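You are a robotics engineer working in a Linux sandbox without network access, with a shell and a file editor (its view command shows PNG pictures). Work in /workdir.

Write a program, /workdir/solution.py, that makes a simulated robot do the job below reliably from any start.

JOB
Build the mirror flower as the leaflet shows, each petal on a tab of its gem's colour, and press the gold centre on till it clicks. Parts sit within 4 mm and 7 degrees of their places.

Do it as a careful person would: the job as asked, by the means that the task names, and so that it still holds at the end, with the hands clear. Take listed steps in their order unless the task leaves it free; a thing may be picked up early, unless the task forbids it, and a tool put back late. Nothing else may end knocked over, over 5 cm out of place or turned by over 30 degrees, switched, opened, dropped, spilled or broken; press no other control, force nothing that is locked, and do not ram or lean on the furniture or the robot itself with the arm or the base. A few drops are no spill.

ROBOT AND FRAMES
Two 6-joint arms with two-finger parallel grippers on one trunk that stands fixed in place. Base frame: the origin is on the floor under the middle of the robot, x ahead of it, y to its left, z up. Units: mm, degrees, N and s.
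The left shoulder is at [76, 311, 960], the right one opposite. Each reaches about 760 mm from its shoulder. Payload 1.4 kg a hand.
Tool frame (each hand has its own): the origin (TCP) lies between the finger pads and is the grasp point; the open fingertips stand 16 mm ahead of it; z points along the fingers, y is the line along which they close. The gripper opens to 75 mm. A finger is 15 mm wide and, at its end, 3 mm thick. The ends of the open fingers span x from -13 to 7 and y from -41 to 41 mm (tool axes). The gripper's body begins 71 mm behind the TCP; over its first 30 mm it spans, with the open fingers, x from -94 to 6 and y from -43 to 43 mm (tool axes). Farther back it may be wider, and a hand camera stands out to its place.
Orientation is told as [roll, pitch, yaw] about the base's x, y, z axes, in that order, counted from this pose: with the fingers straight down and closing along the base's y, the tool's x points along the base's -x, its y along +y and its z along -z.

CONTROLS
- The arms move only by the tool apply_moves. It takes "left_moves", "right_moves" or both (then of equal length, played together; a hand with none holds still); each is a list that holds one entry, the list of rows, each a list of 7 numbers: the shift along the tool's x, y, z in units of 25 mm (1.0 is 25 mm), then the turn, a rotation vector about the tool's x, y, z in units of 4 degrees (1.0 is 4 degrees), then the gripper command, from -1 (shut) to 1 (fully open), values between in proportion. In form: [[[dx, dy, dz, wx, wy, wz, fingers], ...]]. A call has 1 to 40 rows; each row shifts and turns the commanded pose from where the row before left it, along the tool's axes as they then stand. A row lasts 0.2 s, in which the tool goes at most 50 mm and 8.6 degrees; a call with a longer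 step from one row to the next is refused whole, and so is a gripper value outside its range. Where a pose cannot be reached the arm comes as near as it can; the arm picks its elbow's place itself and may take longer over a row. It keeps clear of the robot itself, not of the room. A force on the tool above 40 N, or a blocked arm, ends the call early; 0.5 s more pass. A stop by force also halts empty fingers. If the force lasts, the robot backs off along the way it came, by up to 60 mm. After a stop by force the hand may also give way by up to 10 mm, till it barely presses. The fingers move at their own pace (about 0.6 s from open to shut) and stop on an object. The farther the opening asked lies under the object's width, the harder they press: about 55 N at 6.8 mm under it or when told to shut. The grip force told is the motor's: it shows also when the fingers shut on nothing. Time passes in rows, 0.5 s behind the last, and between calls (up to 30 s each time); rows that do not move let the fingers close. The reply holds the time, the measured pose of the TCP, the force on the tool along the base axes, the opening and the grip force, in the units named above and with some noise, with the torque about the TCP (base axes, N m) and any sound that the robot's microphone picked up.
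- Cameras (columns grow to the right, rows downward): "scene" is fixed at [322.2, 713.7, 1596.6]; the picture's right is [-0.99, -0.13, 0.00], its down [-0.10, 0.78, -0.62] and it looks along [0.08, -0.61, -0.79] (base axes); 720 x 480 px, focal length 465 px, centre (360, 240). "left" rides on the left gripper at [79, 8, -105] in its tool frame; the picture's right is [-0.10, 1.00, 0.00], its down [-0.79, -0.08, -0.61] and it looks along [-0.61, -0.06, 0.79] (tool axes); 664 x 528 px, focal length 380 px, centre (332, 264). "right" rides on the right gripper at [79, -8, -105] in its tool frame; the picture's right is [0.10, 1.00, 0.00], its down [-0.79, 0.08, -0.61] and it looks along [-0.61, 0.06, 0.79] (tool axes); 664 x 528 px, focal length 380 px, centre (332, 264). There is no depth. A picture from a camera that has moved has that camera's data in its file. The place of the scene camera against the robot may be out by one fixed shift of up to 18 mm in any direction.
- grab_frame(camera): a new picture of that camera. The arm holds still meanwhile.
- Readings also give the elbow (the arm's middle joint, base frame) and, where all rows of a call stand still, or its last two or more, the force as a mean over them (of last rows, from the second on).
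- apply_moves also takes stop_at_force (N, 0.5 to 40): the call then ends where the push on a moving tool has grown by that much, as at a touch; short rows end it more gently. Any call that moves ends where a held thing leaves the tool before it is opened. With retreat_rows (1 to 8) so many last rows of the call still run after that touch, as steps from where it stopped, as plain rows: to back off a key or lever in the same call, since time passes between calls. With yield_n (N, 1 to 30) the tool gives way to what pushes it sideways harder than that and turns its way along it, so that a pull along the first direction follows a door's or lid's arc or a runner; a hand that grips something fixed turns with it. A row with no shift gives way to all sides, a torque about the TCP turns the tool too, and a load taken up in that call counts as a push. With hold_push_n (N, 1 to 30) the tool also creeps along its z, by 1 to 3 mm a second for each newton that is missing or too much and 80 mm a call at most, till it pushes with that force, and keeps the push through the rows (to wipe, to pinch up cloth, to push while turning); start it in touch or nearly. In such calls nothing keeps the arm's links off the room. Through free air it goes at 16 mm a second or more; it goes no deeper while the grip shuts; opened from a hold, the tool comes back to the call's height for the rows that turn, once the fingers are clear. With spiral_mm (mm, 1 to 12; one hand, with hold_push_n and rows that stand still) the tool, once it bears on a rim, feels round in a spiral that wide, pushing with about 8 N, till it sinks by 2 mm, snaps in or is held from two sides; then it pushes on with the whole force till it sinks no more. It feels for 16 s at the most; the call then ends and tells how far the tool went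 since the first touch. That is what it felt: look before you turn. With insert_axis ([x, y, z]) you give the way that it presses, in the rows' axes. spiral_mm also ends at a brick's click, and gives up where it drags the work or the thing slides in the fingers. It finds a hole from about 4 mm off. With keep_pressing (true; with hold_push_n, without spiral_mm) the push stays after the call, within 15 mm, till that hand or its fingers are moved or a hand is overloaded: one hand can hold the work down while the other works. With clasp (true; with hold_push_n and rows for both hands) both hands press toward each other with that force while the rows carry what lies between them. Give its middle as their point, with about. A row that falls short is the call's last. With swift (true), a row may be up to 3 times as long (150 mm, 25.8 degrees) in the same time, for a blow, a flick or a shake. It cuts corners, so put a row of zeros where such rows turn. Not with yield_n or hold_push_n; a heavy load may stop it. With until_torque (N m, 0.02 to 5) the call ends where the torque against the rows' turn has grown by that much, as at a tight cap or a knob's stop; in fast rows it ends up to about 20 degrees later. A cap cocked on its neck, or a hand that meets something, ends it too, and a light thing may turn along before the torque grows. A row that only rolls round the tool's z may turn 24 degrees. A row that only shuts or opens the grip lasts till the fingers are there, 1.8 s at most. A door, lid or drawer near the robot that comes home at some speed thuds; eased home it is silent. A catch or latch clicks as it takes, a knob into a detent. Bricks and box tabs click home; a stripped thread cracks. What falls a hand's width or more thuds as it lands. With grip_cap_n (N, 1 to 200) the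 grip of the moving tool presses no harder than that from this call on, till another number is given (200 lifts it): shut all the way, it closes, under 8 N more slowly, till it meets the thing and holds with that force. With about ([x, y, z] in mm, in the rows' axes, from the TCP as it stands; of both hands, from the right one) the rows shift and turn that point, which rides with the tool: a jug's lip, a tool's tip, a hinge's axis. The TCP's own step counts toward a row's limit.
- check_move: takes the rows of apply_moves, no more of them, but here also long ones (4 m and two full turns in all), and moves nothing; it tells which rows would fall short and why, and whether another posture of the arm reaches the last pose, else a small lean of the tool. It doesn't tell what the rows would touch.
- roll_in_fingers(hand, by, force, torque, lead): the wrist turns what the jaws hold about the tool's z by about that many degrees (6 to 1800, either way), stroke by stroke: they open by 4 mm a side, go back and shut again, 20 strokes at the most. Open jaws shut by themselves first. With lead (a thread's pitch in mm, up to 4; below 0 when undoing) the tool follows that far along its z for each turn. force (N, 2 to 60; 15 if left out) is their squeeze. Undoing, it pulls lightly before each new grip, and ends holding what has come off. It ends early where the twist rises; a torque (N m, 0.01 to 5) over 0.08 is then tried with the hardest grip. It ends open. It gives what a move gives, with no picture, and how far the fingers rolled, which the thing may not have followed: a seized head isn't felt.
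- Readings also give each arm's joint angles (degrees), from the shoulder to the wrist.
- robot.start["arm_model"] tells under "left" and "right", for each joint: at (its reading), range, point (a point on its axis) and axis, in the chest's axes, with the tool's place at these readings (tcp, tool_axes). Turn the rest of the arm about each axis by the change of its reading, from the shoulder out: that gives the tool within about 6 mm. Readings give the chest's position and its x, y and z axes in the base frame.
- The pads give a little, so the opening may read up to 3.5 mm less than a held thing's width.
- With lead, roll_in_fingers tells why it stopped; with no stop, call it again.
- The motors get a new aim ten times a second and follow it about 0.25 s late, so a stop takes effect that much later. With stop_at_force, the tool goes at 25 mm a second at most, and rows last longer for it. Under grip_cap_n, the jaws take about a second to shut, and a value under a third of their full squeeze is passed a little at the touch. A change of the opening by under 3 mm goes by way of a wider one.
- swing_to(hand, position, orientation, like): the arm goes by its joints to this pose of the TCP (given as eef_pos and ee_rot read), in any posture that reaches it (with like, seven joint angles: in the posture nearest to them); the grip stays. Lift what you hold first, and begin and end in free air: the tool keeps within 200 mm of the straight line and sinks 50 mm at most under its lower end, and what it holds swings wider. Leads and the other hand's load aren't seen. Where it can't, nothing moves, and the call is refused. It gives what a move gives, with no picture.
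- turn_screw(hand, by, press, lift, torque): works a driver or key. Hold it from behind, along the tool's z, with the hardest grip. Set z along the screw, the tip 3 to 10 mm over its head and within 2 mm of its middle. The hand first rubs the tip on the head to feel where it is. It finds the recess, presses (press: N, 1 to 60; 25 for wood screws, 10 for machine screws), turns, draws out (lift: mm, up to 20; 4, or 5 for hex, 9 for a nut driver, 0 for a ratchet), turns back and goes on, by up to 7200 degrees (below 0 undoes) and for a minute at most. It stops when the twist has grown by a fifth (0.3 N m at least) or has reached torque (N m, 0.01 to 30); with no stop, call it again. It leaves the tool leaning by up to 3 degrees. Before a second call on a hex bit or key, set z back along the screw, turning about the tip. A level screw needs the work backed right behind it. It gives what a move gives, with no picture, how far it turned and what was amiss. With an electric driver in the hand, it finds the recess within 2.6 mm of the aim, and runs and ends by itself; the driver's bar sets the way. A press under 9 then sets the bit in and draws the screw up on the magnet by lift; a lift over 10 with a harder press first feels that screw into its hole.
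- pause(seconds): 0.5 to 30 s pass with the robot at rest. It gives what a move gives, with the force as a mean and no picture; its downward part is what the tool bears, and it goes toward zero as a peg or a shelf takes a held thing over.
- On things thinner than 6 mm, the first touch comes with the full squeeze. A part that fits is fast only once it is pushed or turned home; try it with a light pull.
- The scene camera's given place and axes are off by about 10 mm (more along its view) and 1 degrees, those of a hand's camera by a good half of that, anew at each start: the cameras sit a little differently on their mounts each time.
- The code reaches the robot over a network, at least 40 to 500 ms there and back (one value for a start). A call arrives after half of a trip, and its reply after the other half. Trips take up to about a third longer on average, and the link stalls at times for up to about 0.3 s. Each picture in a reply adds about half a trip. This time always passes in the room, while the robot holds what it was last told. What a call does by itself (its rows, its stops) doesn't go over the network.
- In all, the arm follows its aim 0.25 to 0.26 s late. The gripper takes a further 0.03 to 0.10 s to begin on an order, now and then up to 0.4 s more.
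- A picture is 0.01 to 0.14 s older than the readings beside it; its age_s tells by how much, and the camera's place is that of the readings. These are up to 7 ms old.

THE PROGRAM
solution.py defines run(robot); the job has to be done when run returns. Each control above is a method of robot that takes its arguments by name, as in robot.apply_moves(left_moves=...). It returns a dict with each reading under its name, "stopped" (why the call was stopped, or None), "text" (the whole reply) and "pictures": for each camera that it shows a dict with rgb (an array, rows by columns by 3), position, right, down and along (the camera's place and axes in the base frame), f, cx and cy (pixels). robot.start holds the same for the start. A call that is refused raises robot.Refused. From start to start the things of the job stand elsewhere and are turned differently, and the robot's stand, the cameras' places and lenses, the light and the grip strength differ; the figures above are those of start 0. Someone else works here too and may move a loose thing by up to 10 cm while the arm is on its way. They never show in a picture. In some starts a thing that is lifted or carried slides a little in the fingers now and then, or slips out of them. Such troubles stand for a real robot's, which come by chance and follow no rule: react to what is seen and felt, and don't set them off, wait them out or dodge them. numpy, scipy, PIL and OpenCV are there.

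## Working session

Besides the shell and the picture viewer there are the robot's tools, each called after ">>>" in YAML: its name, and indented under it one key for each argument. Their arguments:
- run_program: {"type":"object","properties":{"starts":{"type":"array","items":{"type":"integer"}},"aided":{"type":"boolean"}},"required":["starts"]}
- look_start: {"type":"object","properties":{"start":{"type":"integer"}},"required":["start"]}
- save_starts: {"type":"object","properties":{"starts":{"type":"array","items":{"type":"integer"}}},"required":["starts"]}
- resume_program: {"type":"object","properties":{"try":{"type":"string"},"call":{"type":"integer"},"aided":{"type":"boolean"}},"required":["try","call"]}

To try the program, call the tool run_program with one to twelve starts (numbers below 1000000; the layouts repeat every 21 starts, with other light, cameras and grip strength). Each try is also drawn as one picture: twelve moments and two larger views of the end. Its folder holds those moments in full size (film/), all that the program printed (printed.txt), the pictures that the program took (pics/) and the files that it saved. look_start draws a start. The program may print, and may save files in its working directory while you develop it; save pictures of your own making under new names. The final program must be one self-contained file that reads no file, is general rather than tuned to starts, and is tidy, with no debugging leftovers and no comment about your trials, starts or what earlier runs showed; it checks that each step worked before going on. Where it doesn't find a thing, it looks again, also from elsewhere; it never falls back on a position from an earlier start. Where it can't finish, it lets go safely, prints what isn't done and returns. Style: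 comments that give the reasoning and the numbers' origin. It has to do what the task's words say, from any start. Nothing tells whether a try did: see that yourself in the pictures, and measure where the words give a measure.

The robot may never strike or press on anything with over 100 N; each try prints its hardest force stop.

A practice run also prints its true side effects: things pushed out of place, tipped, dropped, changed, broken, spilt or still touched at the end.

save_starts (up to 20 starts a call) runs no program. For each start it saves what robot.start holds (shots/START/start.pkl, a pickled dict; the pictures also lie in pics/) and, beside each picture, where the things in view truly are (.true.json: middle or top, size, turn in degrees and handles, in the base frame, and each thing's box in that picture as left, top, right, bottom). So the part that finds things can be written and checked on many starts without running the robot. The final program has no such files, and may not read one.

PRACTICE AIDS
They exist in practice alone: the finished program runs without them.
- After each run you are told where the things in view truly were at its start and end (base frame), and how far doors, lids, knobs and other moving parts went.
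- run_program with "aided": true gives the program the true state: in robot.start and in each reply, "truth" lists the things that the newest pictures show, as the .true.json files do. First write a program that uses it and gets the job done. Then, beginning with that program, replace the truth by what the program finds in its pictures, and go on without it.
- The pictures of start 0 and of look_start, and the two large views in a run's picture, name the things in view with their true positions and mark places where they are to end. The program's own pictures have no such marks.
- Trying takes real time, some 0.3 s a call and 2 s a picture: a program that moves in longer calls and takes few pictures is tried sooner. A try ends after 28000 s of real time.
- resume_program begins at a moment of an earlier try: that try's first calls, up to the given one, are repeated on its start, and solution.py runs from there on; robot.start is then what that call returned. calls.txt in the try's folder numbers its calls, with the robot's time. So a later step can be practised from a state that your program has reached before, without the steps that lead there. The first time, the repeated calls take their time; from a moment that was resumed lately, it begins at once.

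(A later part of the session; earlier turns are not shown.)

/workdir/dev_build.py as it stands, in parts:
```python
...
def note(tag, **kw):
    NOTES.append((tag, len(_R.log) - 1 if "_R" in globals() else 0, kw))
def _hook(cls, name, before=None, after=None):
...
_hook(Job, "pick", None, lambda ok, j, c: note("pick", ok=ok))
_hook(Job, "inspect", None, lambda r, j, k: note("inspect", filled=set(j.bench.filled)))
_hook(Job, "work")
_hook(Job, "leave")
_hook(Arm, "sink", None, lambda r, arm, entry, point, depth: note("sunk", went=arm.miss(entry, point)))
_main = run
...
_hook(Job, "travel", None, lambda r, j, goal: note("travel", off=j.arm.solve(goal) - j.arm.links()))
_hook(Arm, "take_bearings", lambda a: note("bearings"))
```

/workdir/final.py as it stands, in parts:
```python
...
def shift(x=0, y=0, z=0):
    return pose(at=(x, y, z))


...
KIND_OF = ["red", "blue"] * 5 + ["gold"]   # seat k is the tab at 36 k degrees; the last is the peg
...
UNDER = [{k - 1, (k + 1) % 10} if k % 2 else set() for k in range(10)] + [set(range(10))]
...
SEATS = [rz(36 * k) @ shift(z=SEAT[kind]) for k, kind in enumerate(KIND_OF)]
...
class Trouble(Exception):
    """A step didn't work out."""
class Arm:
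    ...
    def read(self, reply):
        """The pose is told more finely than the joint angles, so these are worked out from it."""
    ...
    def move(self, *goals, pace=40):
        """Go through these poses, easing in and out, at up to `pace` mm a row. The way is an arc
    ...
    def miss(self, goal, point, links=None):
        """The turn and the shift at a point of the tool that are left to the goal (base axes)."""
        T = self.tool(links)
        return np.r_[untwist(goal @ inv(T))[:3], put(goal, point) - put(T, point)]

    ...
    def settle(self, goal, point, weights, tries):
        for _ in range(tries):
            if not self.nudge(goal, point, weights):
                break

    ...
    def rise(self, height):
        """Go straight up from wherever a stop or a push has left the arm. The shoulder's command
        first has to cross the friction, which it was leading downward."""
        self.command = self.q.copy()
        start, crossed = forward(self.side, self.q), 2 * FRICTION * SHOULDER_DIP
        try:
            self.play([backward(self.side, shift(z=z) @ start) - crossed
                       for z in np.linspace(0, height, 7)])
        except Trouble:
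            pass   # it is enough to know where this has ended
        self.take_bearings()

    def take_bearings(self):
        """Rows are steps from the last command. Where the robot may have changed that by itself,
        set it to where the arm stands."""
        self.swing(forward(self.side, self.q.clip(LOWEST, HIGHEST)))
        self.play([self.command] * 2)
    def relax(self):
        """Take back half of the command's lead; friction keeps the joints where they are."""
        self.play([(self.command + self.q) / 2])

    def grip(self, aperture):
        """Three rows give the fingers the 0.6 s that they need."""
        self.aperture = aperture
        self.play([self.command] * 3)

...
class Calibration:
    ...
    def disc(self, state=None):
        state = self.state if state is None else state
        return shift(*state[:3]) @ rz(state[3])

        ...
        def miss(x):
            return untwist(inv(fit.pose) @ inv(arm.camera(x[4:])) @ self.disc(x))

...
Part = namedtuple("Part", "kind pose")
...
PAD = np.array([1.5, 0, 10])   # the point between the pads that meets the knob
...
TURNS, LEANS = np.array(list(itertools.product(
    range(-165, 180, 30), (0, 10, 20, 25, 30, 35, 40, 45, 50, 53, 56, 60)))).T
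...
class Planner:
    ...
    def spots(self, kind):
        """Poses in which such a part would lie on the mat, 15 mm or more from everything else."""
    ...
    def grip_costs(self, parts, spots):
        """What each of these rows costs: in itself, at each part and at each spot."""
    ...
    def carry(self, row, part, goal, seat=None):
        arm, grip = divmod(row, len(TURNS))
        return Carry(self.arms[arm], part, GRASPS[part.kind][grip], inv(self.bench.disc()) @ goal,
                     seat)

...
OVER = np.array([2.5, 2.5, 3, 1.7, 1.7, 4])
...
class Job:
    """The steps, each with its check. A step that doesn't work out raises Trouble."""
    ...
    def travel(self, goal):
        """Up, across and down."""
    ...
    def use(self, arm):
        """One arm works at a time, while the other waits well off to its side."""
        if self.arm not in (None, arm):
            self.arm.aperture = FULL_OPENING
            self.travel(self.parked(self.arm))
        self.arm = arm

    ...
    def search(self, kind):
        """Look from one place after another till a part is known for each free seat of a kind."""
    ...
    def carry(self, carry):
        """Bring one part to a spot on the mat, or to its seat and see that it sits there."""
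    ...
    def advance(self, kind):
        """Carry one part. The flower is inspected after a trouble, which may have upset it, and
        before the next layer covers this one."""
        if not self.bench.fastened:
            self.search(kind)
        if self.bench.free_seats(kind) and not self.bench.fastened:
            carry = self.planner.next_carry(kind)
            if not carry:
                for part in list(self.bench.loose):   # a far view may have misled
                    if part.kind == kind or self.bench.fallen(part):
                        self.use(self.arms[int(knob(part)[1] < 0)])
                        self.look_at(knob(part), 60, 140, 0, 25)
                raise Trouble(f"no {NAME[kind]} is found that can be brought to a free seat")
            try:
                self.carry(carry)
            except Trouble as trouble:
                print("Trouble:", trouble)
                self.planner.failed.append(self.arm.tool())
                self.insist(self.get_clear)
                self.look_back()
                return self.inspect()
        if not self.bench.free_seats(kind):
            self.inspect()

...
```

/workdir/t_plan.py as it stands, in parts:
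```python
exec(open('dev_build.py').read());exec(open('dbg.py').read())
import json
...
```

```bash
cd /workdir && python3 - <<'E'
s=open('/workdir/final.py').read()
def rep(a,b):
    global s
    assert s.count(a)==1,(s.count(a),a)
    s=s.replace(a,b)
rep('''        if not self.bench.fastened:
            self.search(kind)
''','''        self.search(kind)
''')
rep('''            pass   # it is enough to know where this has ended
        self.take_bearings()

    def take_bearings(self):
        """Rows are steps from the last command. Where the robot may have changed that by itself,
        set it to where the arm stands."""
''','''            pass   # it is enough to know where this has ended
        # Rows are steps from the last command, which the robot may have changed: set it anew.
''')
open('/workdir/final.py','w').write(s)
d=open('src/dev2.py').read().replace('_hook(Arm, "take_bearings", lambda a: note("bearings"))\n','').replace('lambda r, j, k: note("inspect"','lambda r, j: note("inspect"').replace('_hook(Arm, "sink", None,','_hook(Arm, "sink", lambda arm, entry, point, depth: note("poised", miss=arm.miss(entry, point)),')
open('src/dev2.py','w').write(d)
E
(python3 t_plan.py 0 3 7 11 14 17 > a.txt &) ; cat final.py src/dev2.py > new_build.py; sed "s/dev_build.py/new_build.py/" t_plan.py > t_plan2.py; python3 t_plan2.py 0 3 7 11 14 17 > b.txt; sleep 15; cat a.txt; echo; cat b.txt; cp new_build.py dev_build.py; cp new_build.py solution.py; ls src
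```

```text
0 (467, 0) 11 L6(15,10) L4(75,0) L2(-75,10) L0(-15,30) L8(15,30) | R7(45,0) R9(45,20) R5(-75,20) R3(-105,25) R1(15,30) | R10(-75,20) | 5.7
3 (467, 50) 11 L6(15,0) L2(-15,0) L4(75,0) L8(15,25) L0(-15,25) | R7(45,0) R5(-45,10) R3(-45,30) R9(45,30) L1(-105,25) | R10(-105,20) | 5.0
7 (517, -100) 11 L4(105,25) L6(75,35) R0(45,35) R*(-75,25) R2(-45,25) L*(75,10) R8(45,20) | R7(45,0) R5(-45,0) R3(-15,20) R1(-15,30) R*(75,53) R9(45,20) | R10(105,0) | 6.0
11 (467, 50) 10 L2(-15,0) L6(75,0) L4(-75,0) L0(-15,25) | R7(45,0) R5(-45,10) L1(-75,25) R9(45,30) R3(-105,35) | L10(-75,20) | 5.3
14 (617, -50) 11 L2(-75,45) L4(-135,35) L6(105,40) R*(-165,40) L*(15,50) R0(45,45,T) R8(105,40) | R1(-15,40,T) R9(45,45) R*(15,53) R3(-75,40) R5(-105,25) R7(105,30) | R10(75,35) | 5.4
17 (417, 0) 11 L6(15,0) L0(-15,20) L4(75,0) L2(-75,0) L8(15,20) | R5(-45,0) R7(45,0) R1(-15,20) R9(75,20) R3(-75,20) | R10(-105,0) | 4.2

0 (467, 0) 11 L6(15,10) L4(75,0) L2(-75,10) L0(-15,30) L8(15,30) | R7(45,0) R9(45,20) R5(-75,20) R3(-105,25) R1(15,30) | R10(-75,20) | 5.4
3 (467, 50) 11 L6(15,0) L2(-15,0) L4(75,0) L8(15,25) L0(-15,25) | R7(45,0) R5(-45,10) R3(-45,30) R9(45,30) L1(-105,25) | R10(-105,20) | 4.8
7 (517, -100) 11 L4(105,25) L6(75,35) R0(45,35) R*(-75,25) R2(-45,25) L*(75,10) R8(45,20) | R7(45,0) R5(-45,0) R3(-15,20) R1(-15,30) R*(75,53) R9(45,20) | R10(105,0) | 5.2
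11 (467, 50) 10 L2(-15,0) L6(75,0) L4(-75,0) L0(-15,25) | R7(45,0) R5(-45,10) L1(-75,25) R9(45,30) R3(-105,35) | L10(-75,20) | 4.3
14 (617, -50) 11 L2(-75,45) L4(-135,35) L6(105,40) R*(-165,40) L*(15,50) R0(45,45,T) R8(105,40) | R1(-15,40,T) R9(45,45) R*(15,53) R3(-75,40) R5(-105,25) R7(105,30) | R10(75,35) | 5.8
17 (417, 0) 11 L6(15,0) L0(-15,20) L4(75,0) L2(-75,0) L8(15,20) | R5(-45,0) R7(45,0) R1(-15,20) R9(75,20) R3(-75,20) | R10(-105,0) | 4.4
a_geo.py
b_shapes.py
c_vision.py
d_arm.py
dev.py
dev2.py
dev_drop.py
e_bench.py
f_plan.py
g_job.py
x1.py
x2.py
x3.py
```

>>> run_program:
  starts: [137,158,179,203,154,151,157,138,139,141,142,143]

```text
start 137: the program ran to its end; ended at 805 s after 308 calls; force stops 0; side effects: none; picture: runs/030_start137/film.png
truly, at the start (base frame, mm): large flower petal middle [382.0, 559.0, 750.0], turned -134.0 degrees; large flower petal middle [382.0, 375.0, 758.0], turned -130.0 degrees; large flower petal middle [369.0, 244.0, 758.0], turned 90.0 degrees; large flower petal middle [566.0, 474.0, 757.0], turned 102.0 degrees; large flower petal middle [535.0, 272.0, 758.0], turned -96.0 degrees; small flower petal middle [425.0, -138.0, 758.0], turned -62.0 degrees; small flower petal middle [428.0, -291.0, 758.0], turned 170.0 degrees; small flower petal middle [326.0, -330.0, 758.0], turned 48.0 degrees; small flower petal middle [585.0, -130.0, 758.0], turned -78.0 degrees; small flower petal middle [618.0, -344.0, 758.0], turned 76.0 degrees; gold flower centre middle [318.0, -166.0, 755.0], turned -88.0 degrees; marble disc middle [467.0, 50.0, 765.0], turned -90.0 degrees; green project board middle [455.0, 50.0, 748.0], turned -90.0 degrees; flower leaflet middle [768.0, 146.0, 873.0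], turned -95.0 degrees
truly, at the end (base frame, mm): large flower petal middle [484.0, 113.0, 768.0], turned -17.0 degrees; large flower petal middle [485.0, -12.0, 768.0], turned -162.0 degrees; large flower petal middle [411.0, 12.0, 768.0], turned 126.0 degrees; large flower petal middle [411.0, 89.0, 768.0], turned 55.0 degrees; large flower petal middle [530.0, 50.0, 768.0], turned -90.0 degrees; small flower petal middle [447.0, 103.0, 775.0], turned 18.0 degrees; small flower petal middle [447.0, -3.0, 775.0], turned 162.0 degrees; small flower petal middle [409.0, 50.0, 775.0], turned 91.0 degrees; small flower petal middle [510.0, 18.0, 775.0], turned -124.0 degrees; small flower petal middle [509.0, 83.0, 775.0], turned -52.0 degrees; gold flower centre middle [465.0, 50.0, 780.0], turned -88.0 degrees
The flower is built.
calls 309 real 858 cpu 70

start 158: the program ran to its end; ended at 802 s after 310 calls; force stops 0; side effects: none; picture: runs/030_start158/film.png
truly, at the start (base frame, mm): large flower petal middle [382.0, 559.0, 750.0], turned -134.0 degrees; large flower petal middle [382.0, 375.0, 758.0], turned -130.0 degrees; large flower petal middle [369.0, 244.0, 758.0], turned 90.0 degrees; large flower petal middle [566.0, 474.0, 757.0], turned 102.0 degrees; large flower petal middle [536.0, 272.0, 758.0], turned -96.0 degrees; small flower petal middle [425.0, -139.0, 758.0], turned -62.0 degrees; small flower petal middle [428.0, -291.0, 758.0], turned 170.0 degrees; small flower petal middle [326.0, -331.0, 758.0], turned 48.0 degrees; small flower petal middle [584.0, -130.0, 758.0], turned -78.0 degrees; small flower petal middle [617.0, -344.0, 758.0], turned 76.0 degrees; gold flower centre middle [318.0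, -166.0, 755.0], turned -89.0 degrees; marble disc middle [467.0, 50.0, 765.0], turned -90.0 degrees; green project board middle [455.0, 50.0, 748.0], turned -90.0 degrees
truly, at the end (base frame, mm): large flower petal middle [486.0, -12.0, 768.0], turned -162.0 degrees; large flower petal middle [486.0, 113.0, 768.0], turned -18.0 degrees; large flower petal middle [412.0, 12.0, 768.0], turned 126.0 degrees; large flower petal middle [412.0, 89.0, 768.0], turned 55.0 degrees; large flower petal middle [531.0, 51.0, 768.0], turned -89.0 degrees; small flower petal middle [449.0, 103.0, 775.0], turned 18.0 degrees; small flower petal middle [448.0, -2.0, 775.0], turned 161.0 degrees; small flower petal middle [410.0, 50.0, 775.0], turned 90.0 degrees; small flower petal middle [511.0, 19.0, 775.0], turned -126.0 degrees; small flower petal middle [510.0, 84.0, 775.0], turned -51.0 degrees; gold flower centre middle [466.0, 51.0, 780.0], turned -88.0 degrees
The flower is built.
calls 311 real 867 cpu 66

start 179: the program ran to its end; ended at 856 s after 312 calls; force stops 0; side effects: none; picture: runs/030_start179/film.png
truly, at the start (base frame, mm): large flower petal middle [382.0, 559.0, 750.0], turned -134.0 degrees; large flower petal middle [382.0, 375.0, 758.0], turned -130.0 degrees; large flower petal middle [369.0, 244.0, 758.0], turned 90.0 degrees; large flower petal middle [566.0, 474.0, 757.0], turned 102.0 degrees; large flower petal middle [535.0, 272.0, 758.0], turned -96.0 degrees; small flower petal middle [425.0, -138.0, 758.0], turned -62.0 degrees; small flower petal middle [428.0, -291.0, 758.0], turned 170.0 degrees; small flower petal middle [326.0, -330.0, 758.0], turned 48.0 degrees; small flower petal middle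 [585.0, -130.0, 758.0], turned -78.0 degrees; small flower petal middle [618.0, -344.0, 758.0], turned 76.0 degrees; gold flower centre middle [318.0, -166.0, 755.0], turned -88.0 degrees; marble disc middle [467.0, 50.0, 765.0], turned -90.0 degrees; green project board middle [455.0, 50.0, 748.0], turned -90.0 degrees; flower leaflet middle [768.0, 146.0, 873.0], turned -95.0 degrees
truly, at the end (base frame, mm): large flower petal middle [485.0, 113.0, 768.0], turned -18.0 degrees; large flower petal middle [485.0, -12.0, 768.0], turned -162.0 degrees; large flower petal middle [412.0, 12.0, 768.0], turned 127.0 degrees; large flower petal middle [411.0, 89.0, 768.0], turned 54.0 degrees; large flower petal middle [531.0, 51.0, 768.0], turned -90.0 degrees; small flower petal middle [448.0, 103.0, 775.0], turned 17.0 degrees; small flower petal middle [448.0, -2.0, 775.0], turned 162.0 degrees; small flower petal middle [409.0, 50.0, 775.0], turned 91.0 degrees; small flower petal middle [510.0, 18.0, 775.0], turned -127.0 degrees; small flower petal middle [509.0, 83.0, 775.0], turned -55.0 degrees; gold flower centre middle [465.0, 50.0, 780.0], turned -86.0 degrees
The flower is built.
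calls 313 real 914 cpu 76

start 203: the program ran to its end; ended at 951 s after 347 calls; force stops 0; side effects: none; picture: runs/030_start203/film.png
truly, at the start (base frame, mm): large flower petal middle [526.0, 382.0, 756.0], turned 127.0 degrees; large flower petal middle [515.0, 253.0, 758.0], turned 7.0 degrees; large flower petal middle [519.0, 144.0, 758.0], turned 90.0 degrees; large flower petal middle [716.0, 321.0, 758.0], turned -102.0 degrees; large flower petal middle [668.0, 156.0, 758.0], turned 50.0 degrees; small flower petal middle [548.0, -244.0, 758.0], turned -100.0 degrees; small flower petal middle [540.0, -326.0, 758.0], turned 85.0 degrees; small flower petal middle [689.0, -449.0, 758.0], turned -149.0 degrees; small flower petal middle [576.0, -448.0, 758.0], turned 6.0 degrees; small flower petal middle [741.0, -330.0, 758.0], turned -101.0 degrees; gold flower centre middle [472.0, -491.0, 751.0], turned -146.0 degrees
truly, at the end (base frame, mm): large flower petal middle [565.0, -88.0, 768.0], turned 125.0 degrees; large flower petal middle [640.0, 12.0, 768.0], turned -19.0 degrees; large flower petal middle [638.0, -112.0, 768.0], turned -163.0 degrees; large flower petal middle [684.0, -50.0, 768.0], turned -90.0 degrees; large flower petal middle [566.0, -11.0, 768.0], turned 54.0 degrees; small flower petal middle [664.0, -17.0, 775.0], turned -55.0 degrees; small flower petal middle [601.0, -102.0, 775.0], turned 161.0 degrees; small flower petal middle [663.0, -83.0, 775.0], turned -126.0 degrees; small flower petal middle [563.0, -49.0, 775.0], turned 89.0 degrees; small flower petal middle [603.0, 3.0, 775.0], turned 17.0 degrees; gold flower centre middle [619.0, -50.0, 780.0], turned -29.0 degrees
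The flower is built.
calls 348 real 949 cpu 71

start 154: the program ran to its end; ended at 1002 s after 360 calls; force stops 0; side effects: none; picture: runs/030_start154/film.png
truly, at the start (base frame, mm): large flower petal middle [457.0, 349.0, 755.0], turned -168.0 degrees; large flower petal middle [431.0, 183.0, 758.0], turned -90.0 degrees; large flower petal middle [419.0, 94.0, 758.0], turned 90.0 degrees; large flower petal middle [576.0, 258.0, 758.0], turned 106.0 degrees; large flower petal middle [604.0, 112.0, 758.0], turned -169.0 degrees; small flower petal middle [457.0, -367.0, 758.0], turned -11.0 degrees; small flower petal middle [368.0, -383.0, 758.0], turned 160.0 degrees; small flower petal middle [675.0, -409.0, 757.0], turned 174.0 degrees; small flower petal middle [588.0, -295.0, 758.0], turned -54.0 degrees; small flower petal middle [439.0, -494.0, 758.0], turned -46.0 degrees; gold flower centre middle [544.0, -458.0, 755.0], turned 44.0 degrees; green project board middle [505.0, -100.0, 748.0], turned -90.0 degrees; marble disc middle [517.0, -100.0, 765.0], turned -90.0 degrees
truly, at the end (base frame, mm): large flower petal middle [582.0, -99.0, 768.0], turned -90.0 degrees; large flower petal middle [536.0, -162.0, 768.0], turned -162.0 degrees; large flower petal middle [536.0, -37.0, 768.0], turned -19.0 degrees; large flower petal middle [463.0, -61.0, 768.0], turned 53.0 degrees; large flower petal middle [463.0, -139.0, 768.0], turned 126.0 degrees; small flower petal middle [461.0, -100.0, 775.0], turned 88.0 degrees; small flower petal middle [498.0, -153.0, 775.0], turned 162.0 degrees; small flower petal middle [561.0, -132.0, 775.0], turned -126.0 degrees; small flower petal middle [560.0, -67.0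, 775.0], turned -54.0 degrees; small flower petal middle [498.0, -47.0, 775.0], turned 18.0 degrees; gold flower centre middle [516.0, -100.0, 780.0], turned 73.0 degrees
The flower is built.
calls 361 real 978 cpu 77

start 151: the program ran to its end; ended at 735 s after 282 calls; force stops 0; side effects: none; picture: runs/030_start151/film.png
truly, at the start (base frame, mm): large flower petal middle [385.0, 292.0, 758.0], turned -3.0 degrees; large flower petal middle [431.0, 183.0, 758.0], turned -90.0 degrees; large flower petal middle [419.0, 94.0, 758.0], turned 90.0 degrees; large flower petal middle [599.0, 296.0, 758.0], turned 135.0 degrees; large flower petal middle [553.0, 112.0, 758.0], turned 25.0 degrees; small flower petal middle [415.0, -291.0, 758.0], turned -86.0 degrees; small flower petal middle [367.0, -386.0, 758.0], turned -128.0 degrees; small flower petal middle [504.0, -478.0, 758.0], turned 95.0 degrees; small flower petal middle [535.0, -292.0, 758.0], turned 117.0 degrees; small flower petal middle [565.0, -383.0, 758.0], turned -90.0 degrees; gold flower centre middle [627.0, -528.0, 753.0], turned 75.0 degrees
truly, at the end (base frame, mm): large flower petal middle [463.0, -61.0, 768.0], turned 54.0 degrees; large flower petal middle [582.0, -100.0, 768.0], turned -90.0 degrees; large flower petal middle [536.0, -162.0, 768.0], turned -163.0 degrees; large flower petal middle [463.0, -138.0, 768.0], turned 126.0 degrees; large flower petal middle [537.0, -37.0, 768.0], turned -18.0 degrees; small flower petal middle [461.0, -99.0, 775.0], turned 90.0 degrees; small flower petal middle [499.0, -46.0, 775.0], turned 19.0 degrees; small flower petal middle [499.0, -152.0, 775.0], turned 162.0 degrees; small flower petal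 middle [560.0, -132.0, 775.0], turned -125.0 degrees; small flower petal middle [561.0, -67.0, 775.0], turned -54.0 degrees; gold flower centre middle [516.0, -99.0, 780.0], turned 75.0 degrees
The flower is built.
calls 283 real 792 cpu 61

start 157: the program ran to its end; ended at 839 s after 332 calls; force stops 0; side effects: none; picture: runs/030_start157/film.png
truly, at the start (base frame, mm): large flower petal middle [381.0, 301.0, 758.0], turned -70.0 degrees; large flower petal middle [431.0, 183.0, 758.0], turned -90.0 degrees; large flower petal middle [419.0, 94.0, 758.0], turned 90.0 degrees; large flower petal middle [579.0, 326.0, 757.0], turned -65.0 degrees; large flower petal middle [619.0, 172.0, 758.0], turned 139.0 degrees; small flower petal middle [392.0, -331.0, 758.0], turned -175.0 degrees; small flower petal middle [430.0, -434.0, 758.0], turned -90.0 degrees; small flower petal middle [518.0, -522.0, 758.0], turned -133.0 degrees; small flower petal middle [683.0, -486.0, 756.0], turned 45.0 degrees; small flower petal middle [621.0, -384.0, 758.0], turned 69.0 degrees; gold flower centre middle [564.0, -291.0, 755.0], turned 39.0 degrees
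truly, at the end (base frame, mm): large flower petal middle [463.0, -62.0, 768.0], turned 53.0 degrees; large flower petal middle [535.0, -38.0, 768.0], turned -18.0 degrees; large flower petal middle [535.0, -163.0, 768.0], turned -162.0 degrees; large flower petal middle [581.0, -100.0, 768.0], turned -90.0 degrees; large flower petal middle [462.0, -138.0, 768.0], turned 125.0 degrees; small flower petal middle [560.0, -132.0, 775.0], turned -125.0 degrees; small flower petal middle [497.0, -153.0, 775.0], turned 162.0 degrees; small flower petal middle [560.0, -68.0, 775.0], turned -55.0 degrees; small flower petal middle [460.0, -99.0, 775.0], turned 89.0 degrees; small flower petal middle [498.0, -48.0, 775.0], turned 18.0 degrees; gold flower centre middle [515.0, -100.0, 780.0], turned 67.0 degrees
The flower is built.
calls 333 real 880 cpu 77

start 138: the program ran to its end; ended at 751 s after 306 calls; force stops 0; side effects: none; picture: runs/030_start138/film.png
truly, at the start (base frame, mm): large flower petal middle [427.0, 414.0, 754.0], turned -162.0 degrees; large flower petal middle [381.0, 233.0, 758.0], turned -90.0 degrees; large flower petal middle [369.0, 144.0, 758.0], turned 90.0 degrees; large flower petal middle [614.0, 299.0, 758.0], turned 147.0 degrees; large flower petal middle [506.0, 156.0, 758.0], turned -162.0 degrees; small flower petal middle [365.0, -241.0, 758.0], turned -86.0 degrees; small flower petal middle [390.0, -326.0, 758.0], turned 85.0 degrees; small flower petal middle [360.0, -400.0, 758.0], turned 98.0 degrees; small flower petal middle [540.0, -249.0, 758.0], turned 96.0 degrees; small flower petal middle [587.0, -425.0, 758.0], turned -131.0 degrees; gold flower centre middle [482.0, -431.0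, 755.0], turned 167.0 degrees
truly, at the end (base frame, mm): large flower petal middle [412.0, -10.0, 768.0], turned 53.0 degrees; large flower petal middle [530.0, -50.0, 768.0], turned -90.0 degrees; large flower petal middle [484.0, -112.0, 768.0], turned -162.0 degrees; large flower petal middle [411.0, -88.0, 768.0], turned 126.0 degrees; large flower petal middle [485.0, 12.0, 768.0], turned -19.0 degrees; small flower petal middle [409.0, -49.0, 775.0], turned 89.0 degrees; small flower petal middle [448.0, 3.0, 775.0], turned 17.0 degrees; small flower petal middle [447.0, -102.0, 775.0], turned 160.0 degrees; small flower petal middle [509.0, -83.0, 775.0], turned -127.0 degrees; small flower petal middle [509.0, -18.0, 775.0], turned -55.0 degrees; gold flower centre middle [465.0, -50.0, 780.0], turned 49.0 degrees
The flower is built.
calls 307 real 826 cpu 53

start 139: the program ran to its end; ended at 754 s after 295 calls; force stops 0; side effects: none; picture: runs/030_start139/film.png
truly, at the start (base frame, mm): large flower petal middle [348.0, 388.0, 756.0], turned -147.0 degrees; large flower petal middle [381.0, 233.0, 758.0], turned -90.0 degrees; large flower petal middle [369.0, 144.0, 758.0], turned 90.0 degrees; large flower petal middle [543.0, 358.0, 758.0], turned -157.0 degrees; large flower petal middle [538.0, 191.0, 758.0], turned -179.0 degrees; small flower petal middle [324.0, -337.0, 758.0], turned 74.0 degrees; small flower petal middle [437.0, -400.0, 758.0], turned -166.0 degrees; small flower petal middle [631.0, -421.0, 756.0], turned 67.0 degrees; small flower petal middle [492.0, -248.0, 758.0], turned -175.0 degrees; small flower petal middle [350.0, -464.0, 758.0], turned 8.0 degrees; gold flower centre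 middle [593.0, -310.0, 755.0], turned 64.0 degrees
truly, at the end (base frame, mm): large flower petal middle [412.0, -11.0, 768.0], turned 54.0 degrees; large flower petal middle [485.0, 13.0, 768.0], turned -18.0 degrees; large flower petal middle [486.0, -111.0, 768.0], turned -160.0 degrees; large flower petal middle [531.0, -49.0, 768.0], turned -90.0 degrees; large flower petal middle [412.0, -88.0, 768.0], turned 125.0 degrees; small flower petal middle [448.0, 3.0, 775.0], turned 18.0 degrees; small flower petal middle [448.0, -102.0, 775.0], turned 162.0 degrees; small flower petal middle [509.0, -17.0, 775.0], turned -53.0 degrees; small flower petal middle [510.0, -82.0, 775.0], turned -126.0 degrees; small flower petal middle [410.0, -49.0, 775.0], turned 90.0 degrees; gold flower centre middle [465.0, -49.0, 780.0], turned 63.0 degrees
The flower is built.
calls 296 real 836 cpu 56

start 141: the program ran to its end; ended at 852 s after 329 calls; force stops 0; side effects: none; picture: runs/030_start141/film.png
truly, at the start (base frame, mm): large flower petal middle [485.0, 293.0, 758.0], turned 4.0 degrees; large flower petal middle [381.0, 183.0, 758.0], turned -90.0 degrees; large flower petal middle [369.0, 94.0, 758.0], turned 90.0 degrees; large flower petal middle [618.0, 301.0, 758.0], turned 116.0 degrees; large flower petal middle [531.0, 150.0, 758.0], turned -124.0 degrees; small flower petal middle [495.0, -331.0, 758.0], turned 3.0 degrees; small flower petal middle [379.0, -417.0, 758.0], turned -127.0 degrees; small flower petal middle [388.0, -527.0, 757.0], turned 157.0 degrees; small flower petal middle [623.0, -477.0, 758.0], turned 123.0 degrees; small flower petal middle [645.0, -370.0, 754.0], turned 129.0 degrees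; gold flower centre middle [322.0, -312.0, 755.0], turned 28.0 degrees
truly, at the end (base frame, mm): large flower petal middle [485.0, -37.0, 768.0], turned -18.0 degrees; large flower petal middle [530.0, -100.0, 768.0], turned -90.0 degrees; large flower petal middle [484.0, -162.0, 768.0], turned -162.0 degrees; large flower petal middle [411.0, -138.0, 768.0], turned 125.0 degrees; large flower petal middle [411.0, -61.0, 768.0], turned 54.0 degrees; small flower petal middle [447.0, -47.0, 775.0], turned 20.0 degrees; small flower petal middle [409.0, -100.0, 775.0], turned 91.0 degrees; small flower petal middle [509.0, -68.0, 775.0], turned -54.0 degrees; small flower petal middle [509.0, -132.0, 775.0], turned -126.0 degrees; small flower petal middle [447.0, -152.0, 775.0], turned 161.0 degrees; gold flower centre middle [464.0, -100.0, 780.0], turned 24.0 degrees
The flower is built.
calls 330 real 857 cpu 68

start 142: the program ran to its end; ended at 771 s after 308 calls; force stops 0; side effects: none; picture: runs/030_start142/film.png
truly, at the start (base frame, mm): large flower petal middle [406.0, 391.0, 756.0], turned -10.0 degrees; large flower petal middle [381.0, 233.0, 758.0], turned -90.0 degrees; large flower petal middle [369.0, 144.0, 758.0], turned 90.0 degrees; large flower petal middle [581.0, 358.0, 758.0], turned 17.0 degrees; large flower petal middle [507.0, 153.0, 758.0], turned -170.0 degrees; small flower petal middle [614.0, -373.0, 758.0], turned -163.0 degrees; small flower petal middle [350.0, -354.0, 758.0], turned 128.0 degrees; small flower petal middle [492.0, -429.0, 758.0], turned 176.0 degrees; small flower petal middle [540.0, -249.0, 758.0], turned 96.0 degrees; small flower petal middle [413.0, -246.0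, 758.0], turned 11.0 degrees; gold flower centre middle [602.0, -485.0, 752.0], turned -17.0 degrees; marble disc middle [467.0, -50.0, 765.0], turned -90.0 degrees; green project board middle [455.0, -50.0, 748.0], turned -90.0 degrees
truly, at the end (base frame, mm): large flower petal middle [485.0, 12.0, 768.0], turned -18.0 degrees; large flower petal middle [412.0, -12.0, 768.0], turned 54.0 degrees; large flower petal middle [486.0, -113.0, 768.0], turned -160.0 degrees; large flower petal middle [531.0, -50.0, 768.0], turned -89.0 degrees; large flower petal middle [412.0, -89.0, 768.0], turned 126.0 degrees; small flower petal middle [510.0, -17.0, 775.0], turned -54.0 degrees; small flower petal middle [449.0, -103.0, 775.0], turned 164.0 degrees; small flower petal middle [448.0, 2.0, 775.0], turned 18.0 degrees; small flower petal middle [510.0, -82.0, 775.0], turned -126.0 degrees; small flower petal middle [410.0, -51.0, 775.0], turned 91.0 degrees; gold flower centre middle [465.0, -50.0, 780.0], turned -22.0 degrees
The flower is built.
calls 309 real 821 cpu 62

start 143: the program ran to its end; ended at 619 s after 269 calls; force stops 0; side effects: none; picture: runs/030_start143/film.png
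truly, at the start (base frame, mm): large flower petal middle [329.0, 372.0, 758.0], turned 90.0 degrees; large flower petal middle [331.0, 283.0, 758.0], turned -90.0 degrees; large flower petal middle [319.0, 194.0, 758.0], turned 90.0 degrees; large flower petal middle [460.0, 439.0, 755.0], turned -68.0 degrees; large flower petal middle [538.0, 224.0, 758.0], turned -3.0 degrees; small flower petal middle [329.0, -286.0, 758.0], turned 90.0 degrees; small flower petal middle [551.0, -395.0, 758.0], turned -9.0 degrees; small flower petal middle [356.0, -367.0, 758.0], turned -87.0 degrees; small flower petal middle [418.0, -194.0, 758.0], turned 149.0 degrees; small flower petal middle [500.0, -291.0, 758.0], turned 105.0 degrees; gold flower centre middle [480.0, -368.0, 755.0], turned -90.0 degrees; marble disc middle [417.0, 0.0, 765.0], turned -90.0 degrees; green project board middle [405.0, 0.0, 748.0], turned -90.0 degrees; flower leaflet middle [730.0, 75.0, 873.0], turned -84.0 degrees
truly, at the end (base frame, mm): large flower petal middle [437.0, 62.0, 768.0], turned -19.0 degrees; large flower petal middle [363.0, -38.0, 768.0], turned 126.0 degrees; large flower petal middle [363.0, 38.0, 768.0], turned 54.0 degrees; large flower petal middle [437.0, -62.0, 768.0], turned -162.0 degrees; large flower petal middle [482.0, -1.0, 768.0], turned -90.0 degrees; small flower petal middle [399.0, 53.0, 775.0], turned 18.0 degrees; small flower petal middle [461.0, 32.0, 775.0], turned -54.0 degrees; small flower petal middle [361.0, 0.0, 775.0], turned 89.0 degrees; small flower petal middle [399.0, -53.0, 775.0], turned 163.0 degrees; small flower petal middle [461.0, -33.0, 775.0], turned -125.0 degrees; gold flower centre middle [416.0, -1.0, 780.0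], turned -30.0 degrees
The flower is built.
calls 270 real 703 cpu 47
```

```bash
cd /workdir && cat src/dev_drop.py; cat > src/dev_knock.py <<'E'


# ---- practice only: upset a covered red petal once ----
_carry = Job.carry
_K = {"done": False}
def _knock(j, c):
    _carry(j, c)
    rng = np.random.default_rng(int(abs(j.robot.start["left_eef_pos"][0]) * 10 + abs(j.robot.start["right_eef_pos"][1]) * 1000))
    blues = [k for k in j.bench.filled if KIND_OF[k] == "blue"]
    if _K["done"] or len(blues) < rng.integers(2, 6):
        return
    _K["done"] = True
    reds = sorted(set().union(*[UNDER[k] for k in blues]))
    parts = [Part("red", j.disc() @ SEATS[k]) for k in reds]
    own, at_part, _ = j.planner.grip_costs(parts, j.planner.spots("red"))
    ways = own + at_part + 100 * (np.tile(LEANS, 2) > 30)[:, None]
    row, p = np.unravel_index(ways.argmin(), ways.shape)
    c = j.planner.carry(row, parts[p], np.eye(4))
    j.use(c.arm); arm = c.arm; goal = parts[p].pose @ c.grasp
    arm.aperture = 34
    j.travel(shift(z=30) @ goal); arm.settle(shift(z=30) @ goal, PAD, np.diag(1 / OVER), tries=3)
    arm.move(shift(z=2) @ goal, pace=8); arm.grip(0)
    side = rng.uniform(-8, 8); out = rng.uniform(8, 20); up = rng.uniform(22, 30)
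    arm.move(shift(z=up) @ goal, pace=8)
    arm.move(shift(z=up - 6) @ parts[p].pose @ shift(out, side) @ c.grasp, pace=8)
    arm.relax(); arm.grip(34); arm.rise(50)
    told = rng.random() < .5
    print(f"KNOCKED red {reds[p]} under {blues} by {out:.0f} {side:.0f} {up:.0f} told {told}")
    note("knock")
    if told:
        raise Trouble("knocked")
Job.carry = _knock
E
cat final.py src/dev2.py src/dev_knock.py > solution.py; python3 -c "exec(open('solution.py').read())"
```

```text
# ---- fault injection (not part of the final program): let go of a carried part in mid-move ----
_plain = _Logged.__getattr__
def _faulty(s, name):
    call = _plain(s, name)
    if name != "apply_moves": return call
    def apply(**kw):
        d = s.__dict__
        rng = d.setdefault("rng", np.random.default_rng(int(abs(s.start["left_eef_pos"][0]) * 10 + abs(s.start["right_eef_pos"][1]) * 1000) + int(s.start["pictures"]["left"]["rgb"].sum())))
        key = [k for k in kw if k.endswith("_moves")][0]; nm = key[:-6]; rows = kw[key][0]
        w = next(o[nm + "_width"] for _, _, o in s.log[::-1] if nm + "_width" in o)
        if rows[0][6] == -1 and w > 14 and 8 < len(rows) != 21 and "hold_push_n" not in kw and d.get("drops", 0) < 3 and rng.random() < (.5 if w > 40 else .12):
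            d["drops"] = d.get("drops", 0) + 1
            k = int(rng.integers(len(rows) // 3, len(rows)))
            call(**{key: [rows[:k] + [[0] * 6 + [min(2 * (w + 8) / 75 - 1, 1)]] * 3]})
            o = call(**{key: [[[0] * 6 + [-1]] * 4]})
            print("INJECTED drop at call", len(s.log) - 1, o[nm + "_eef_pos"], "width", w, "->", o[nm + "_width"])
            return {**o, "stopped": "the held thing left the tool"}
        return call(**kw)
    return apply
_Logged.__getattr__ = _faulty
```

>>> run_program:
  starts: [138,139,141,142,143,151,158,117]

```text
start 138: the program ran to its end; ended at 1162 s after 440 calls; force stops 0; side effects: none; picture: runs/031_start138/film.png
truly, at the start (base frame, mm): large flower petal middle [427.0, 414.0, 754.0], turned -162.0 degrees; large flower petal middle [381.0, 233.0, 758.0], turned -90.0 degrees; large flower petal middle [369.0, 144.0, 758.0], turned 90.0 degrees; large flower petal middle [614.0, 299.0, 758.0], turned 147.0 degrees; large flower petal middle [506.0, 156.0, 758.0], turned -162.0 degrees; small flower petal middle [365.0, -241.0, 758.0], turned -86.0 degrees; small flower petal middle [390.0, -326.0, 758.0], turned 85.0 degrees; small flower petal middle [360.0, -400.0, 758.0], turned 98.0 degrees; small flower petal middle [540.0, -249.0, 758.0], turned 96.0 degrees; small flower petal middle [587.0, -425.0, 758.0], turned -131.0 degrees; gold flower centre middle [482.0, -431.0, 755.0], turned 167.0 degrees
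truly, at the end (base frame, mm): large flower petal middle [413.0, -12.0, 768.0], turned 53.0 degrees; large flower petal middle [531.0, -52.0, 768.0], turned -90.0 degrees; large flower petal middle [485.0, -113.0, 768.0], turned -162.0 degrees; large flower petal middle [412.0, -88.0, 768.0], turned 125.0 degrees; large flower petal middle [486.0, 12.0, 768.0], turned -18.0 degrees; small flower petal middle [410.0, -50.0, 775.0], turned 88.0 degrees; small flower petal middle [509.0, -84.0, 775.0], turned -127.0 degrees; small flower petal middle [448.0, -103.0, 775.0], turned 161.0 degrees; small flower petal middle [449.0, 2.0, 775.0], turned 17.0 degrees; small flower petal middle [510.0, -19.0, 775.0], turned -55.0 degrees; gold flower centre middle [465.0, -51.0, 780.0], turned 46.0 degrees
KNOCKED red 4 under [5, 7] by 14 -2 25 told False
Trouble: a small petal won't go over its post
The flower is built.
calls 441 real 984 cpu 120

start 139: the program ran to its end; ended at 854 s after 332 calls; force stops 0; side effects: none; picture: runs/031_start139/film.png
truly, at the start (base frame, mm): large flower petal middle [348.0, 388.0, 756.0], turned -147.0 degrees; large flower petal middle [381.0, 233.0, 758.0], turned -90.0 degrees; large flower petal middle [369.0, 144.0, 758.0], turned 90.0 degrees; large flower petal middle [543.0, 358.0, 758.0], turned -157.0 degrees; large flower petal middle [538.0, 191.0, 758.0], turned -179.0 degrees; small flower petal middle [324.0, -337.0, 758.0], turned 74.0 degrees; small flower petal middle [437.0, -400.0, 758.0], turned -166.0 degrees; small flower petal middle [631.0, -421.0, 756.0], turned 67.0 degrees; small flower petal middle [492.0, -248.0, 758.0], turned -175.0 degrees; small flower petal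 middle [350.0, -464.0, 758.0], turned 8.0 degrees; gold flower centre middle [593.0, -310.0, 755.0], turned 64.0 degrees
truly, at the end (base frame, mm): large flower petal middle [417.0, -11.0, 768.0], turned 52.0 degrees; large flower petal middle [491.0, 11.0, 768.0], turned -20.0 degrees; large flower petal middle [488.0, -113.0, 768.0], turned -163.0 degrees; large flower petal middle [535.0, -52.0, 768.0], turned -92.0 degrees; large flower petal middle [415.0, -88.0, 768.0], turned 124.0 degrees; small flower petal middle [452.0, 2.0, 775.0], turned 17.0 degrees; small flower petal middle [451.0, -103.0, 775.0], turned 161.0 degrees; small flower petal middle [514.0, -19.0, 775.0], turned -55.0 degrees; small flower petal middle [513.0, -84.0, 775.0], turned -127.0 degrees; small flower petal middle [414.0, -50.0, 775.0], turned 89.0 degrees; gold flower centre middle [469.0, -51.0, 780.0], turned 62.0 degrees
KNOCKED red 0 under [1, 3, 5, 7, 9] by 19 4 29 told True
Trouble: knocked
The flower is built.
calls 333 real 693 cpu 66

start 141: the program ran to its end; ended at 839 s after 318 calls; force stops 0; side effects: none; picture: runs/031_start141/film.png
truly, at the start (base frame, mm): large flower petal middle [485.0, 293.0, 758.0], turned 4.0 degrees; large flower petal middle [381.0, 183.0, 758.0], turned -90.0 degrees; large flower petal middle [369.0, 94.0, 758.0], turned 90.0 degrees; large flower petal middle [618.0, 301.0, 758.0], turned 116.0 degrees; large flower petal middle [531.0, 150.0, 758.0], turned -124.0 degrees; small flower petal middle [495.0, -331.0, 758.0], turned 3.0 degrees; small flower petal middle [379.0, -417.0, 758.0], turned -127.0 degrees; small flower petal middle [388.0, -527.0, 757.0], turned 157.0 degrees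; small flower petal middle [623.0, -477.0, 758.0], turned 123.0 degrees; small flower petal middle [645.0, -370.0, 754.0], turned 129.0 degrees; gold flower centre middle [322.0, -312.0, 755.0], turned 28.0 degrees
truly, at the end (base frame, mm): large flower petal middle [485.0, -38.0, 768.0], turned -18.0 degrees; large flower petal middle [530.0, -101.0, 768.0], turned -92.0 degrees; large flower petal middle [485.0, -162.0, 768.0], turned -163.0 degrees; large flower petal middle [411.0, -138.0, 768.0], turned 126.0 degrees; large flower petal middle [412.0, -62.0, 768.0], turned 54.0 degrees; small flower petal middle [448.0, -48.0, 775.0], turned 18.0 degrees; small flower petal middle [410.0, -99.0, 775.0], turned 90.0 degrees; small flower petal middle [510.0, -68.0, 775.0], turned -54.0 degrees; small flower petal middle [509.0, -133.0, 775.0], turned -128.0 degrees; small flower petal middle [448.0, -152.0, 775.0], turned 161.0 degrees; gold flower centre middle [465.0, -100.0, 780.0], turned 27.0 degrees
KNOCKED red 0 under [1, 3, 5, 7, 9] by 10 3 29 told True
Trouble: knocked
The flower is built.
calls 319 real 665 cpu 59

start 142: the program ran to its end; ended at 1110 s after 438 calls; force stops 0; side effects: none; picture: runs/031_start142/film.png
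truly, at the start (base frame, mm): large flower petal middle [406.0, 391.0, 756.0], turned -10.0 degrees; large flower petal middle [381.0, 233.0, 758.0], turned -90.0 degrees; large flower petal middle [369.0, 144.0, 758.0], turned 90.0 degrees; large flower petal middle [581.0, 358.0, 758.0], turned 17.0 degrees; large flower petal middle [507.0, 153.0, 758.0], turned -170.0 degrees; small flower petal middle [614.0, -373.0, 758.0], turned -163.0 degrees; small flower petal middle [350.0, -354.0, 758.0], turned 128.0 degrees; small flower petal middle [492.0, -429.0, 758.0], turned 176.0 degrees; small flower petal middle [540.0, -249.0, 758.0], turned 96.0 degrees; small flower petal middle [413.0, -246.0, 758.0], turned 11.0 degrees; gold flower centre middle [602.0, -485.0, 752.0], turned -17.0 degrees; marble disc middle [467.0, -50.0, 765.0], turned -90.0 degrees; green project board middle [455.0, -50.0, 748.0], turned -90.0 degrees
truly, at the end (base frame, mm): large flower petal middle [486.0, 13.0, 768.0], turned -19.0 degrees; large flower petal middle [412.0, -10.0, 768.0], turned 54.0 degrees; large flower petal middle [486.0, -111.0, 768.0], turned -162.0 degrees; large flower petal middle [531.0, -49.0, 768.0], turned -90.0 degrees; large flower petal middle [413.0, -88.0, 768.0], turned 127.0 degrees; small flower petal middle [510.0, -16.0, 775.0], turned -55.0 degrees; small flower petal middle [449.0, -102.0, 775.0], turned 163.0 degrees; small flower petal middle [448.0, 3.0, 775.0], turned 18.0 degrees; small flower petal middle [510.0, -81.0, 775.0], turned -126.0 degrees; small flower petal middle [410.0, -49.0, 775.0], turned 91.0 degrees; gold flower centre middle [465.0, -49.0, 780.0], turned -16.0 degrees
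KNOCKED red 8 under [1, 3, 5, 7] by 13 -2 26 told False
Trouble: a small petal isn't seen in its seat
The flower is built.
calls 439 real 906 cpu 121

start 143: the program ran to its end; ended at 828 s after 359 calls; force stops 0; side effects: none; picture: runs/031_start143/film.png
truly, at the start (base frame, mm): large flower petal middle [329.0, 372.0, 758.0], turned 90.0 degrees; large flower petal middle [331.0, 283.0, 758.0], turned -90.0 degrees; large flower petal middle [319.0, 194.0, 758.0], turned 90.0 degrees; large flower petal middle [460.0, 439.0, 755.0], turned -68.0 degrees; large flower petal middle [538.0, 224.0, 758.0], turned -3.0 degrees; small flower petal middle [329.0, -286.0, 758.0], turned 90.0 degrees; small flower petal middle [551.0, -395.0, 758.0], turned -9.0 degrees; small flower petal middle [356.0, -367.0, 758.0], turned -87.0 degrees; small flower petal middle [418.0, -194.0, 758.0], turned 149.0 degrees; small flower petal middle [500.0, -291.0, 758.0], turned 105.0 degrees; gold flower centre middle [480.0, -368.0, 755.0], turned -90.0 degrees; marble disc middle [417.0, 0.0, 765.0], turned -90.0 degrees; green project board middle [405.0, 0.0, 748.0], turned -90.0 degrees; flower leaflet middle [730.0, 75.0, 873.0], turned -84.0 degrees
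truly, at the end (base frame, mm): large flower petal middle [437.0, 63.0, 768.0], turned -19.0 degrees; large flower petal middle [362.0, -37.0, 768.0], turned 126.0 degrees; large flower petal middle [362.0, 40.0, 768.0], turned 54.0 degrees; large flower petal middle [435.0, -61.0, 768.0], turned -163.0 degrees; large flower petal middle [481.0, 0.0, 768.0], turned -90.0 degrees; small flower petal middle [399.0, 54.0, 775.0], turned 18.0 degrees; small flower petal middle [460.0, 33.0, 775.0], turned -54.0 degrees; small flower petal middle [360.0, 2.0, 775.0], turned 89.0 degrees; small flower petal middle [398.0, -51.0, 775.0], turned 164.0 degrees; small flower petal middle [460.0, -32.0, 775.0], turned -127.0 degrees; gold flower centre middle [415.0, 1.0, 780.0], turned -30.0 degrees
KNOCKED red 4 under [1, 5, 7] by 9 3 26 told True
Trouble: knocked
The flower is built.
calls 360 real 721 cpu 70

start 151: the program ran to its end; ended at 1152 s after 433 calls; force stops 0; side effects: none; picture: runs/031_start151/film.png
truly, at the start (base frame, mm): large flower petal middle [385.0, 292.0, 758.0], turned -3.0 degrees; large flower petal middle [431.0, 183.0, 758.0], turned -90.0 degrees; large flower petal middle [419.0, 94.0, 758.0], turned 90.0 degrees; large flower petal middle [599.0, 296.0, 758.0], turned 135.0 degrees; large flower petal middle [553.0, 112.0, 758.0], turned 25.0 degrees; small flower petal middle [415.0, -291.0, 758.0], turned -86.0 degrees; small flower petal middle [367.0, -386.0, 758.0], turned -128.0 degrees; small flower petal middle [504.0, -478.0, 758.0], turned 95.0 degrees; small flower petal middle [535.0, -292.0, 758.0], turned 117.0 degrees; small flower petal middle [565.0, -383.0, 758.0], turned -90.0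 degrees; gold flower centre middle [627.0, -528.0, 753.0], turned 75.0 degrees
truly, at the end (base frame, mm): large flower petal middle [462.0, -62.0, 768.0], turned 54.0 degrees; large flower petal middle [581.0, -99.0, 768.0], turned -89.0 degrees; large flower petal middle [536.0, -162.0, 768.0], turned -162.0 degrees; large flower petal middle [462.0, -138.0, 768.0], turned 126.0 degrees; large flower petal middle [536.0, -37.0, 768.0], turned -18.0 degrees; small flower petal middle [498.0, -47.0, 775.0], turned 18.0 degrees; small flower petal middle [460.0, -100.0, 775.0], turned 89.0 degrees; small flower petal middle [497.0, -153.0, 775.0], turned 162.0 degrees; small flower petal middle [560.0, -132.0, 775.0], turned -125.0 degrees; small flower petal middle [560.0, -67.0, 775.0], turned -52.0 degrees; gold flower centre middle [515.0, -100.0, 780.0], turned 75.0 degrees
KNOCKED red 2 under [1, 3, 5, 7, 9] by 16 -8 27 told False
The flower is built.
calls 434 real 979 cpu 110

start 158: the program ran to its end; ended at 1145 s after 433 calls; force stops 0; side effects: none; picture: runs/031_start158/film.png
truly, at the start (base frame, mm): large flower petal middle [382.0, 559.0, 750.0], turned -134.0 degrees; large flower petal middle [382.0, 375.0, 758.0], turned -130.0 degrees; large flower petal middle [369.0, 244.0, 758.0], turned 90.0 degrees; large flower petal middle [566.0, 474.0, 757.0], turned 102.0 degrees; large flower petal middle [536.0, 272.0, 758.0], turned -96.0 degrees; small flower petal middle [425.0, -139.0, 758.0], turned -62.0 degrees; small flower petal middle [428.0, -291.0, 758.0], turned 170.0 degrees; small flower petal middle [326.0, -331.0, 758.0], turned 48.0 degrees; small flower petal middle [584.0, -130.0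, 758.0], turned -78.0 degrees; small flower petal middle [617.0, -344.0, 758.0], turned 76.0 degrees; gold flower centre middle [318.0, -166.0, 755.0], turned -89.0 degrees; marble disc middle [467.0, 50.0, 765.0], turned -90.0 degrees; green project board middle [455.0, 50.0, 748.0], turned -90.0 degrees
truly, at the end (base frame, mm): large flower petal middle [485.0, 113.0, 768.0], turned -18.0 degrees; large flower petal middle [485.0, -12.0, 768.0], turned -163.0 degrees; large flower petal middle [412.0, 12.0, 768.0], turned 125.0 degrees; large flower petal middle [412.0, 88.0, 768.0], turned 55.0 degrees; large flower petal middle [531.0, 51.0, 768.0], turned -89.0 degrees; small flower petal middle [448.0, 103.0, 775.0], turned 18.0 degrees; small flower petal middle [448.0, -2.0, 775.0], turned 163.0 degrees; small flower petal middle [410.0, 50.0, 775.0], turned 89.0 degrees; small flower petal middle [510.0, 19.0, 775.0], turned -124.0 degrees; small flower petal middle [510.0, 84.0, 775.0], turned -53.0 degrees; gold flower centre middle [465.0, 50.0, 780.0], turned -87.0 degrees
KNOCKED red 2 under [3, 5, 7] by 9 6 29 told False
Trouble: a small petal isn't seen in its seat
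The flower is built.
calls 434 real 954 cpu 121

start 117: the program ran to its end; ended at 1174 s after 428 calls; force stops 0; side effects: none; picture: runs/031_start117/film.png
truly, at the start (base frame, mm): large flower petal middle [427.0, 414.0, 754.0], turned -162.0 degrees; large flower petal middle [381.0, 233.0, 758.0], turned -90.0 degrees; large flower petal middle [369.0, 144.0, 758.0], turned 90.0 degrees; large flower petal middle [614.0, 299.0, 758.0], turned 147.0 degrees; large flower petal middle [506.0, 156.0, 758.0], turned -162.0 degrees; small flower petal middle [365.0, -241.0, 758.0], turned -86.0 degrees; small flower petal middle [390.0, -326.0, 758.0], turned 85.0 degrees; small flower petal middle [360.0, -400.0, 758.0], turned 98.0 degrees; small flower petal middle [540.0, -249.0, 758.0], turned 96.0 degrees; small flower petal middle [587.0, -425.0, 758.0], turned -131.0 degrees; gold flower centre middle [482.0, -431.0, 755.0], turned 167.0 degrees; marble disc middle [467.0, -50.0, 765.0], turned -90.0 degrees; green project board middle [455.0, -50.0, 748.0], turned -90.0 degrees
truly, at the end (base frame, mm): large flower petal middle [411.0, -11.0, 768.0], turned 54.0 degrees; large flower petal middle [530.0, -50.0, 768.0], turned -90.0 degrees; large flower petal middle [485.0, -113.0, 768.0], turned -162.0 degrees; large flower petal middle [485.0, 12.0, 768.0], turned -18.0 degrees; small flower petal middle [409.0, -50.0, 775.0], turned 90.0 degrees; small flower petal middle [447.0, -103.0, 775.0], turned 160.0 degrees; small flower petal middle [509.0, -18.0, 775.0], turned -54.0 degrees
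KNOCKED red 0 under [1, 3, 5, 7, 9] by 19 6 24 told False
The flower is built.
calls 429 real 985 cpu 131
```

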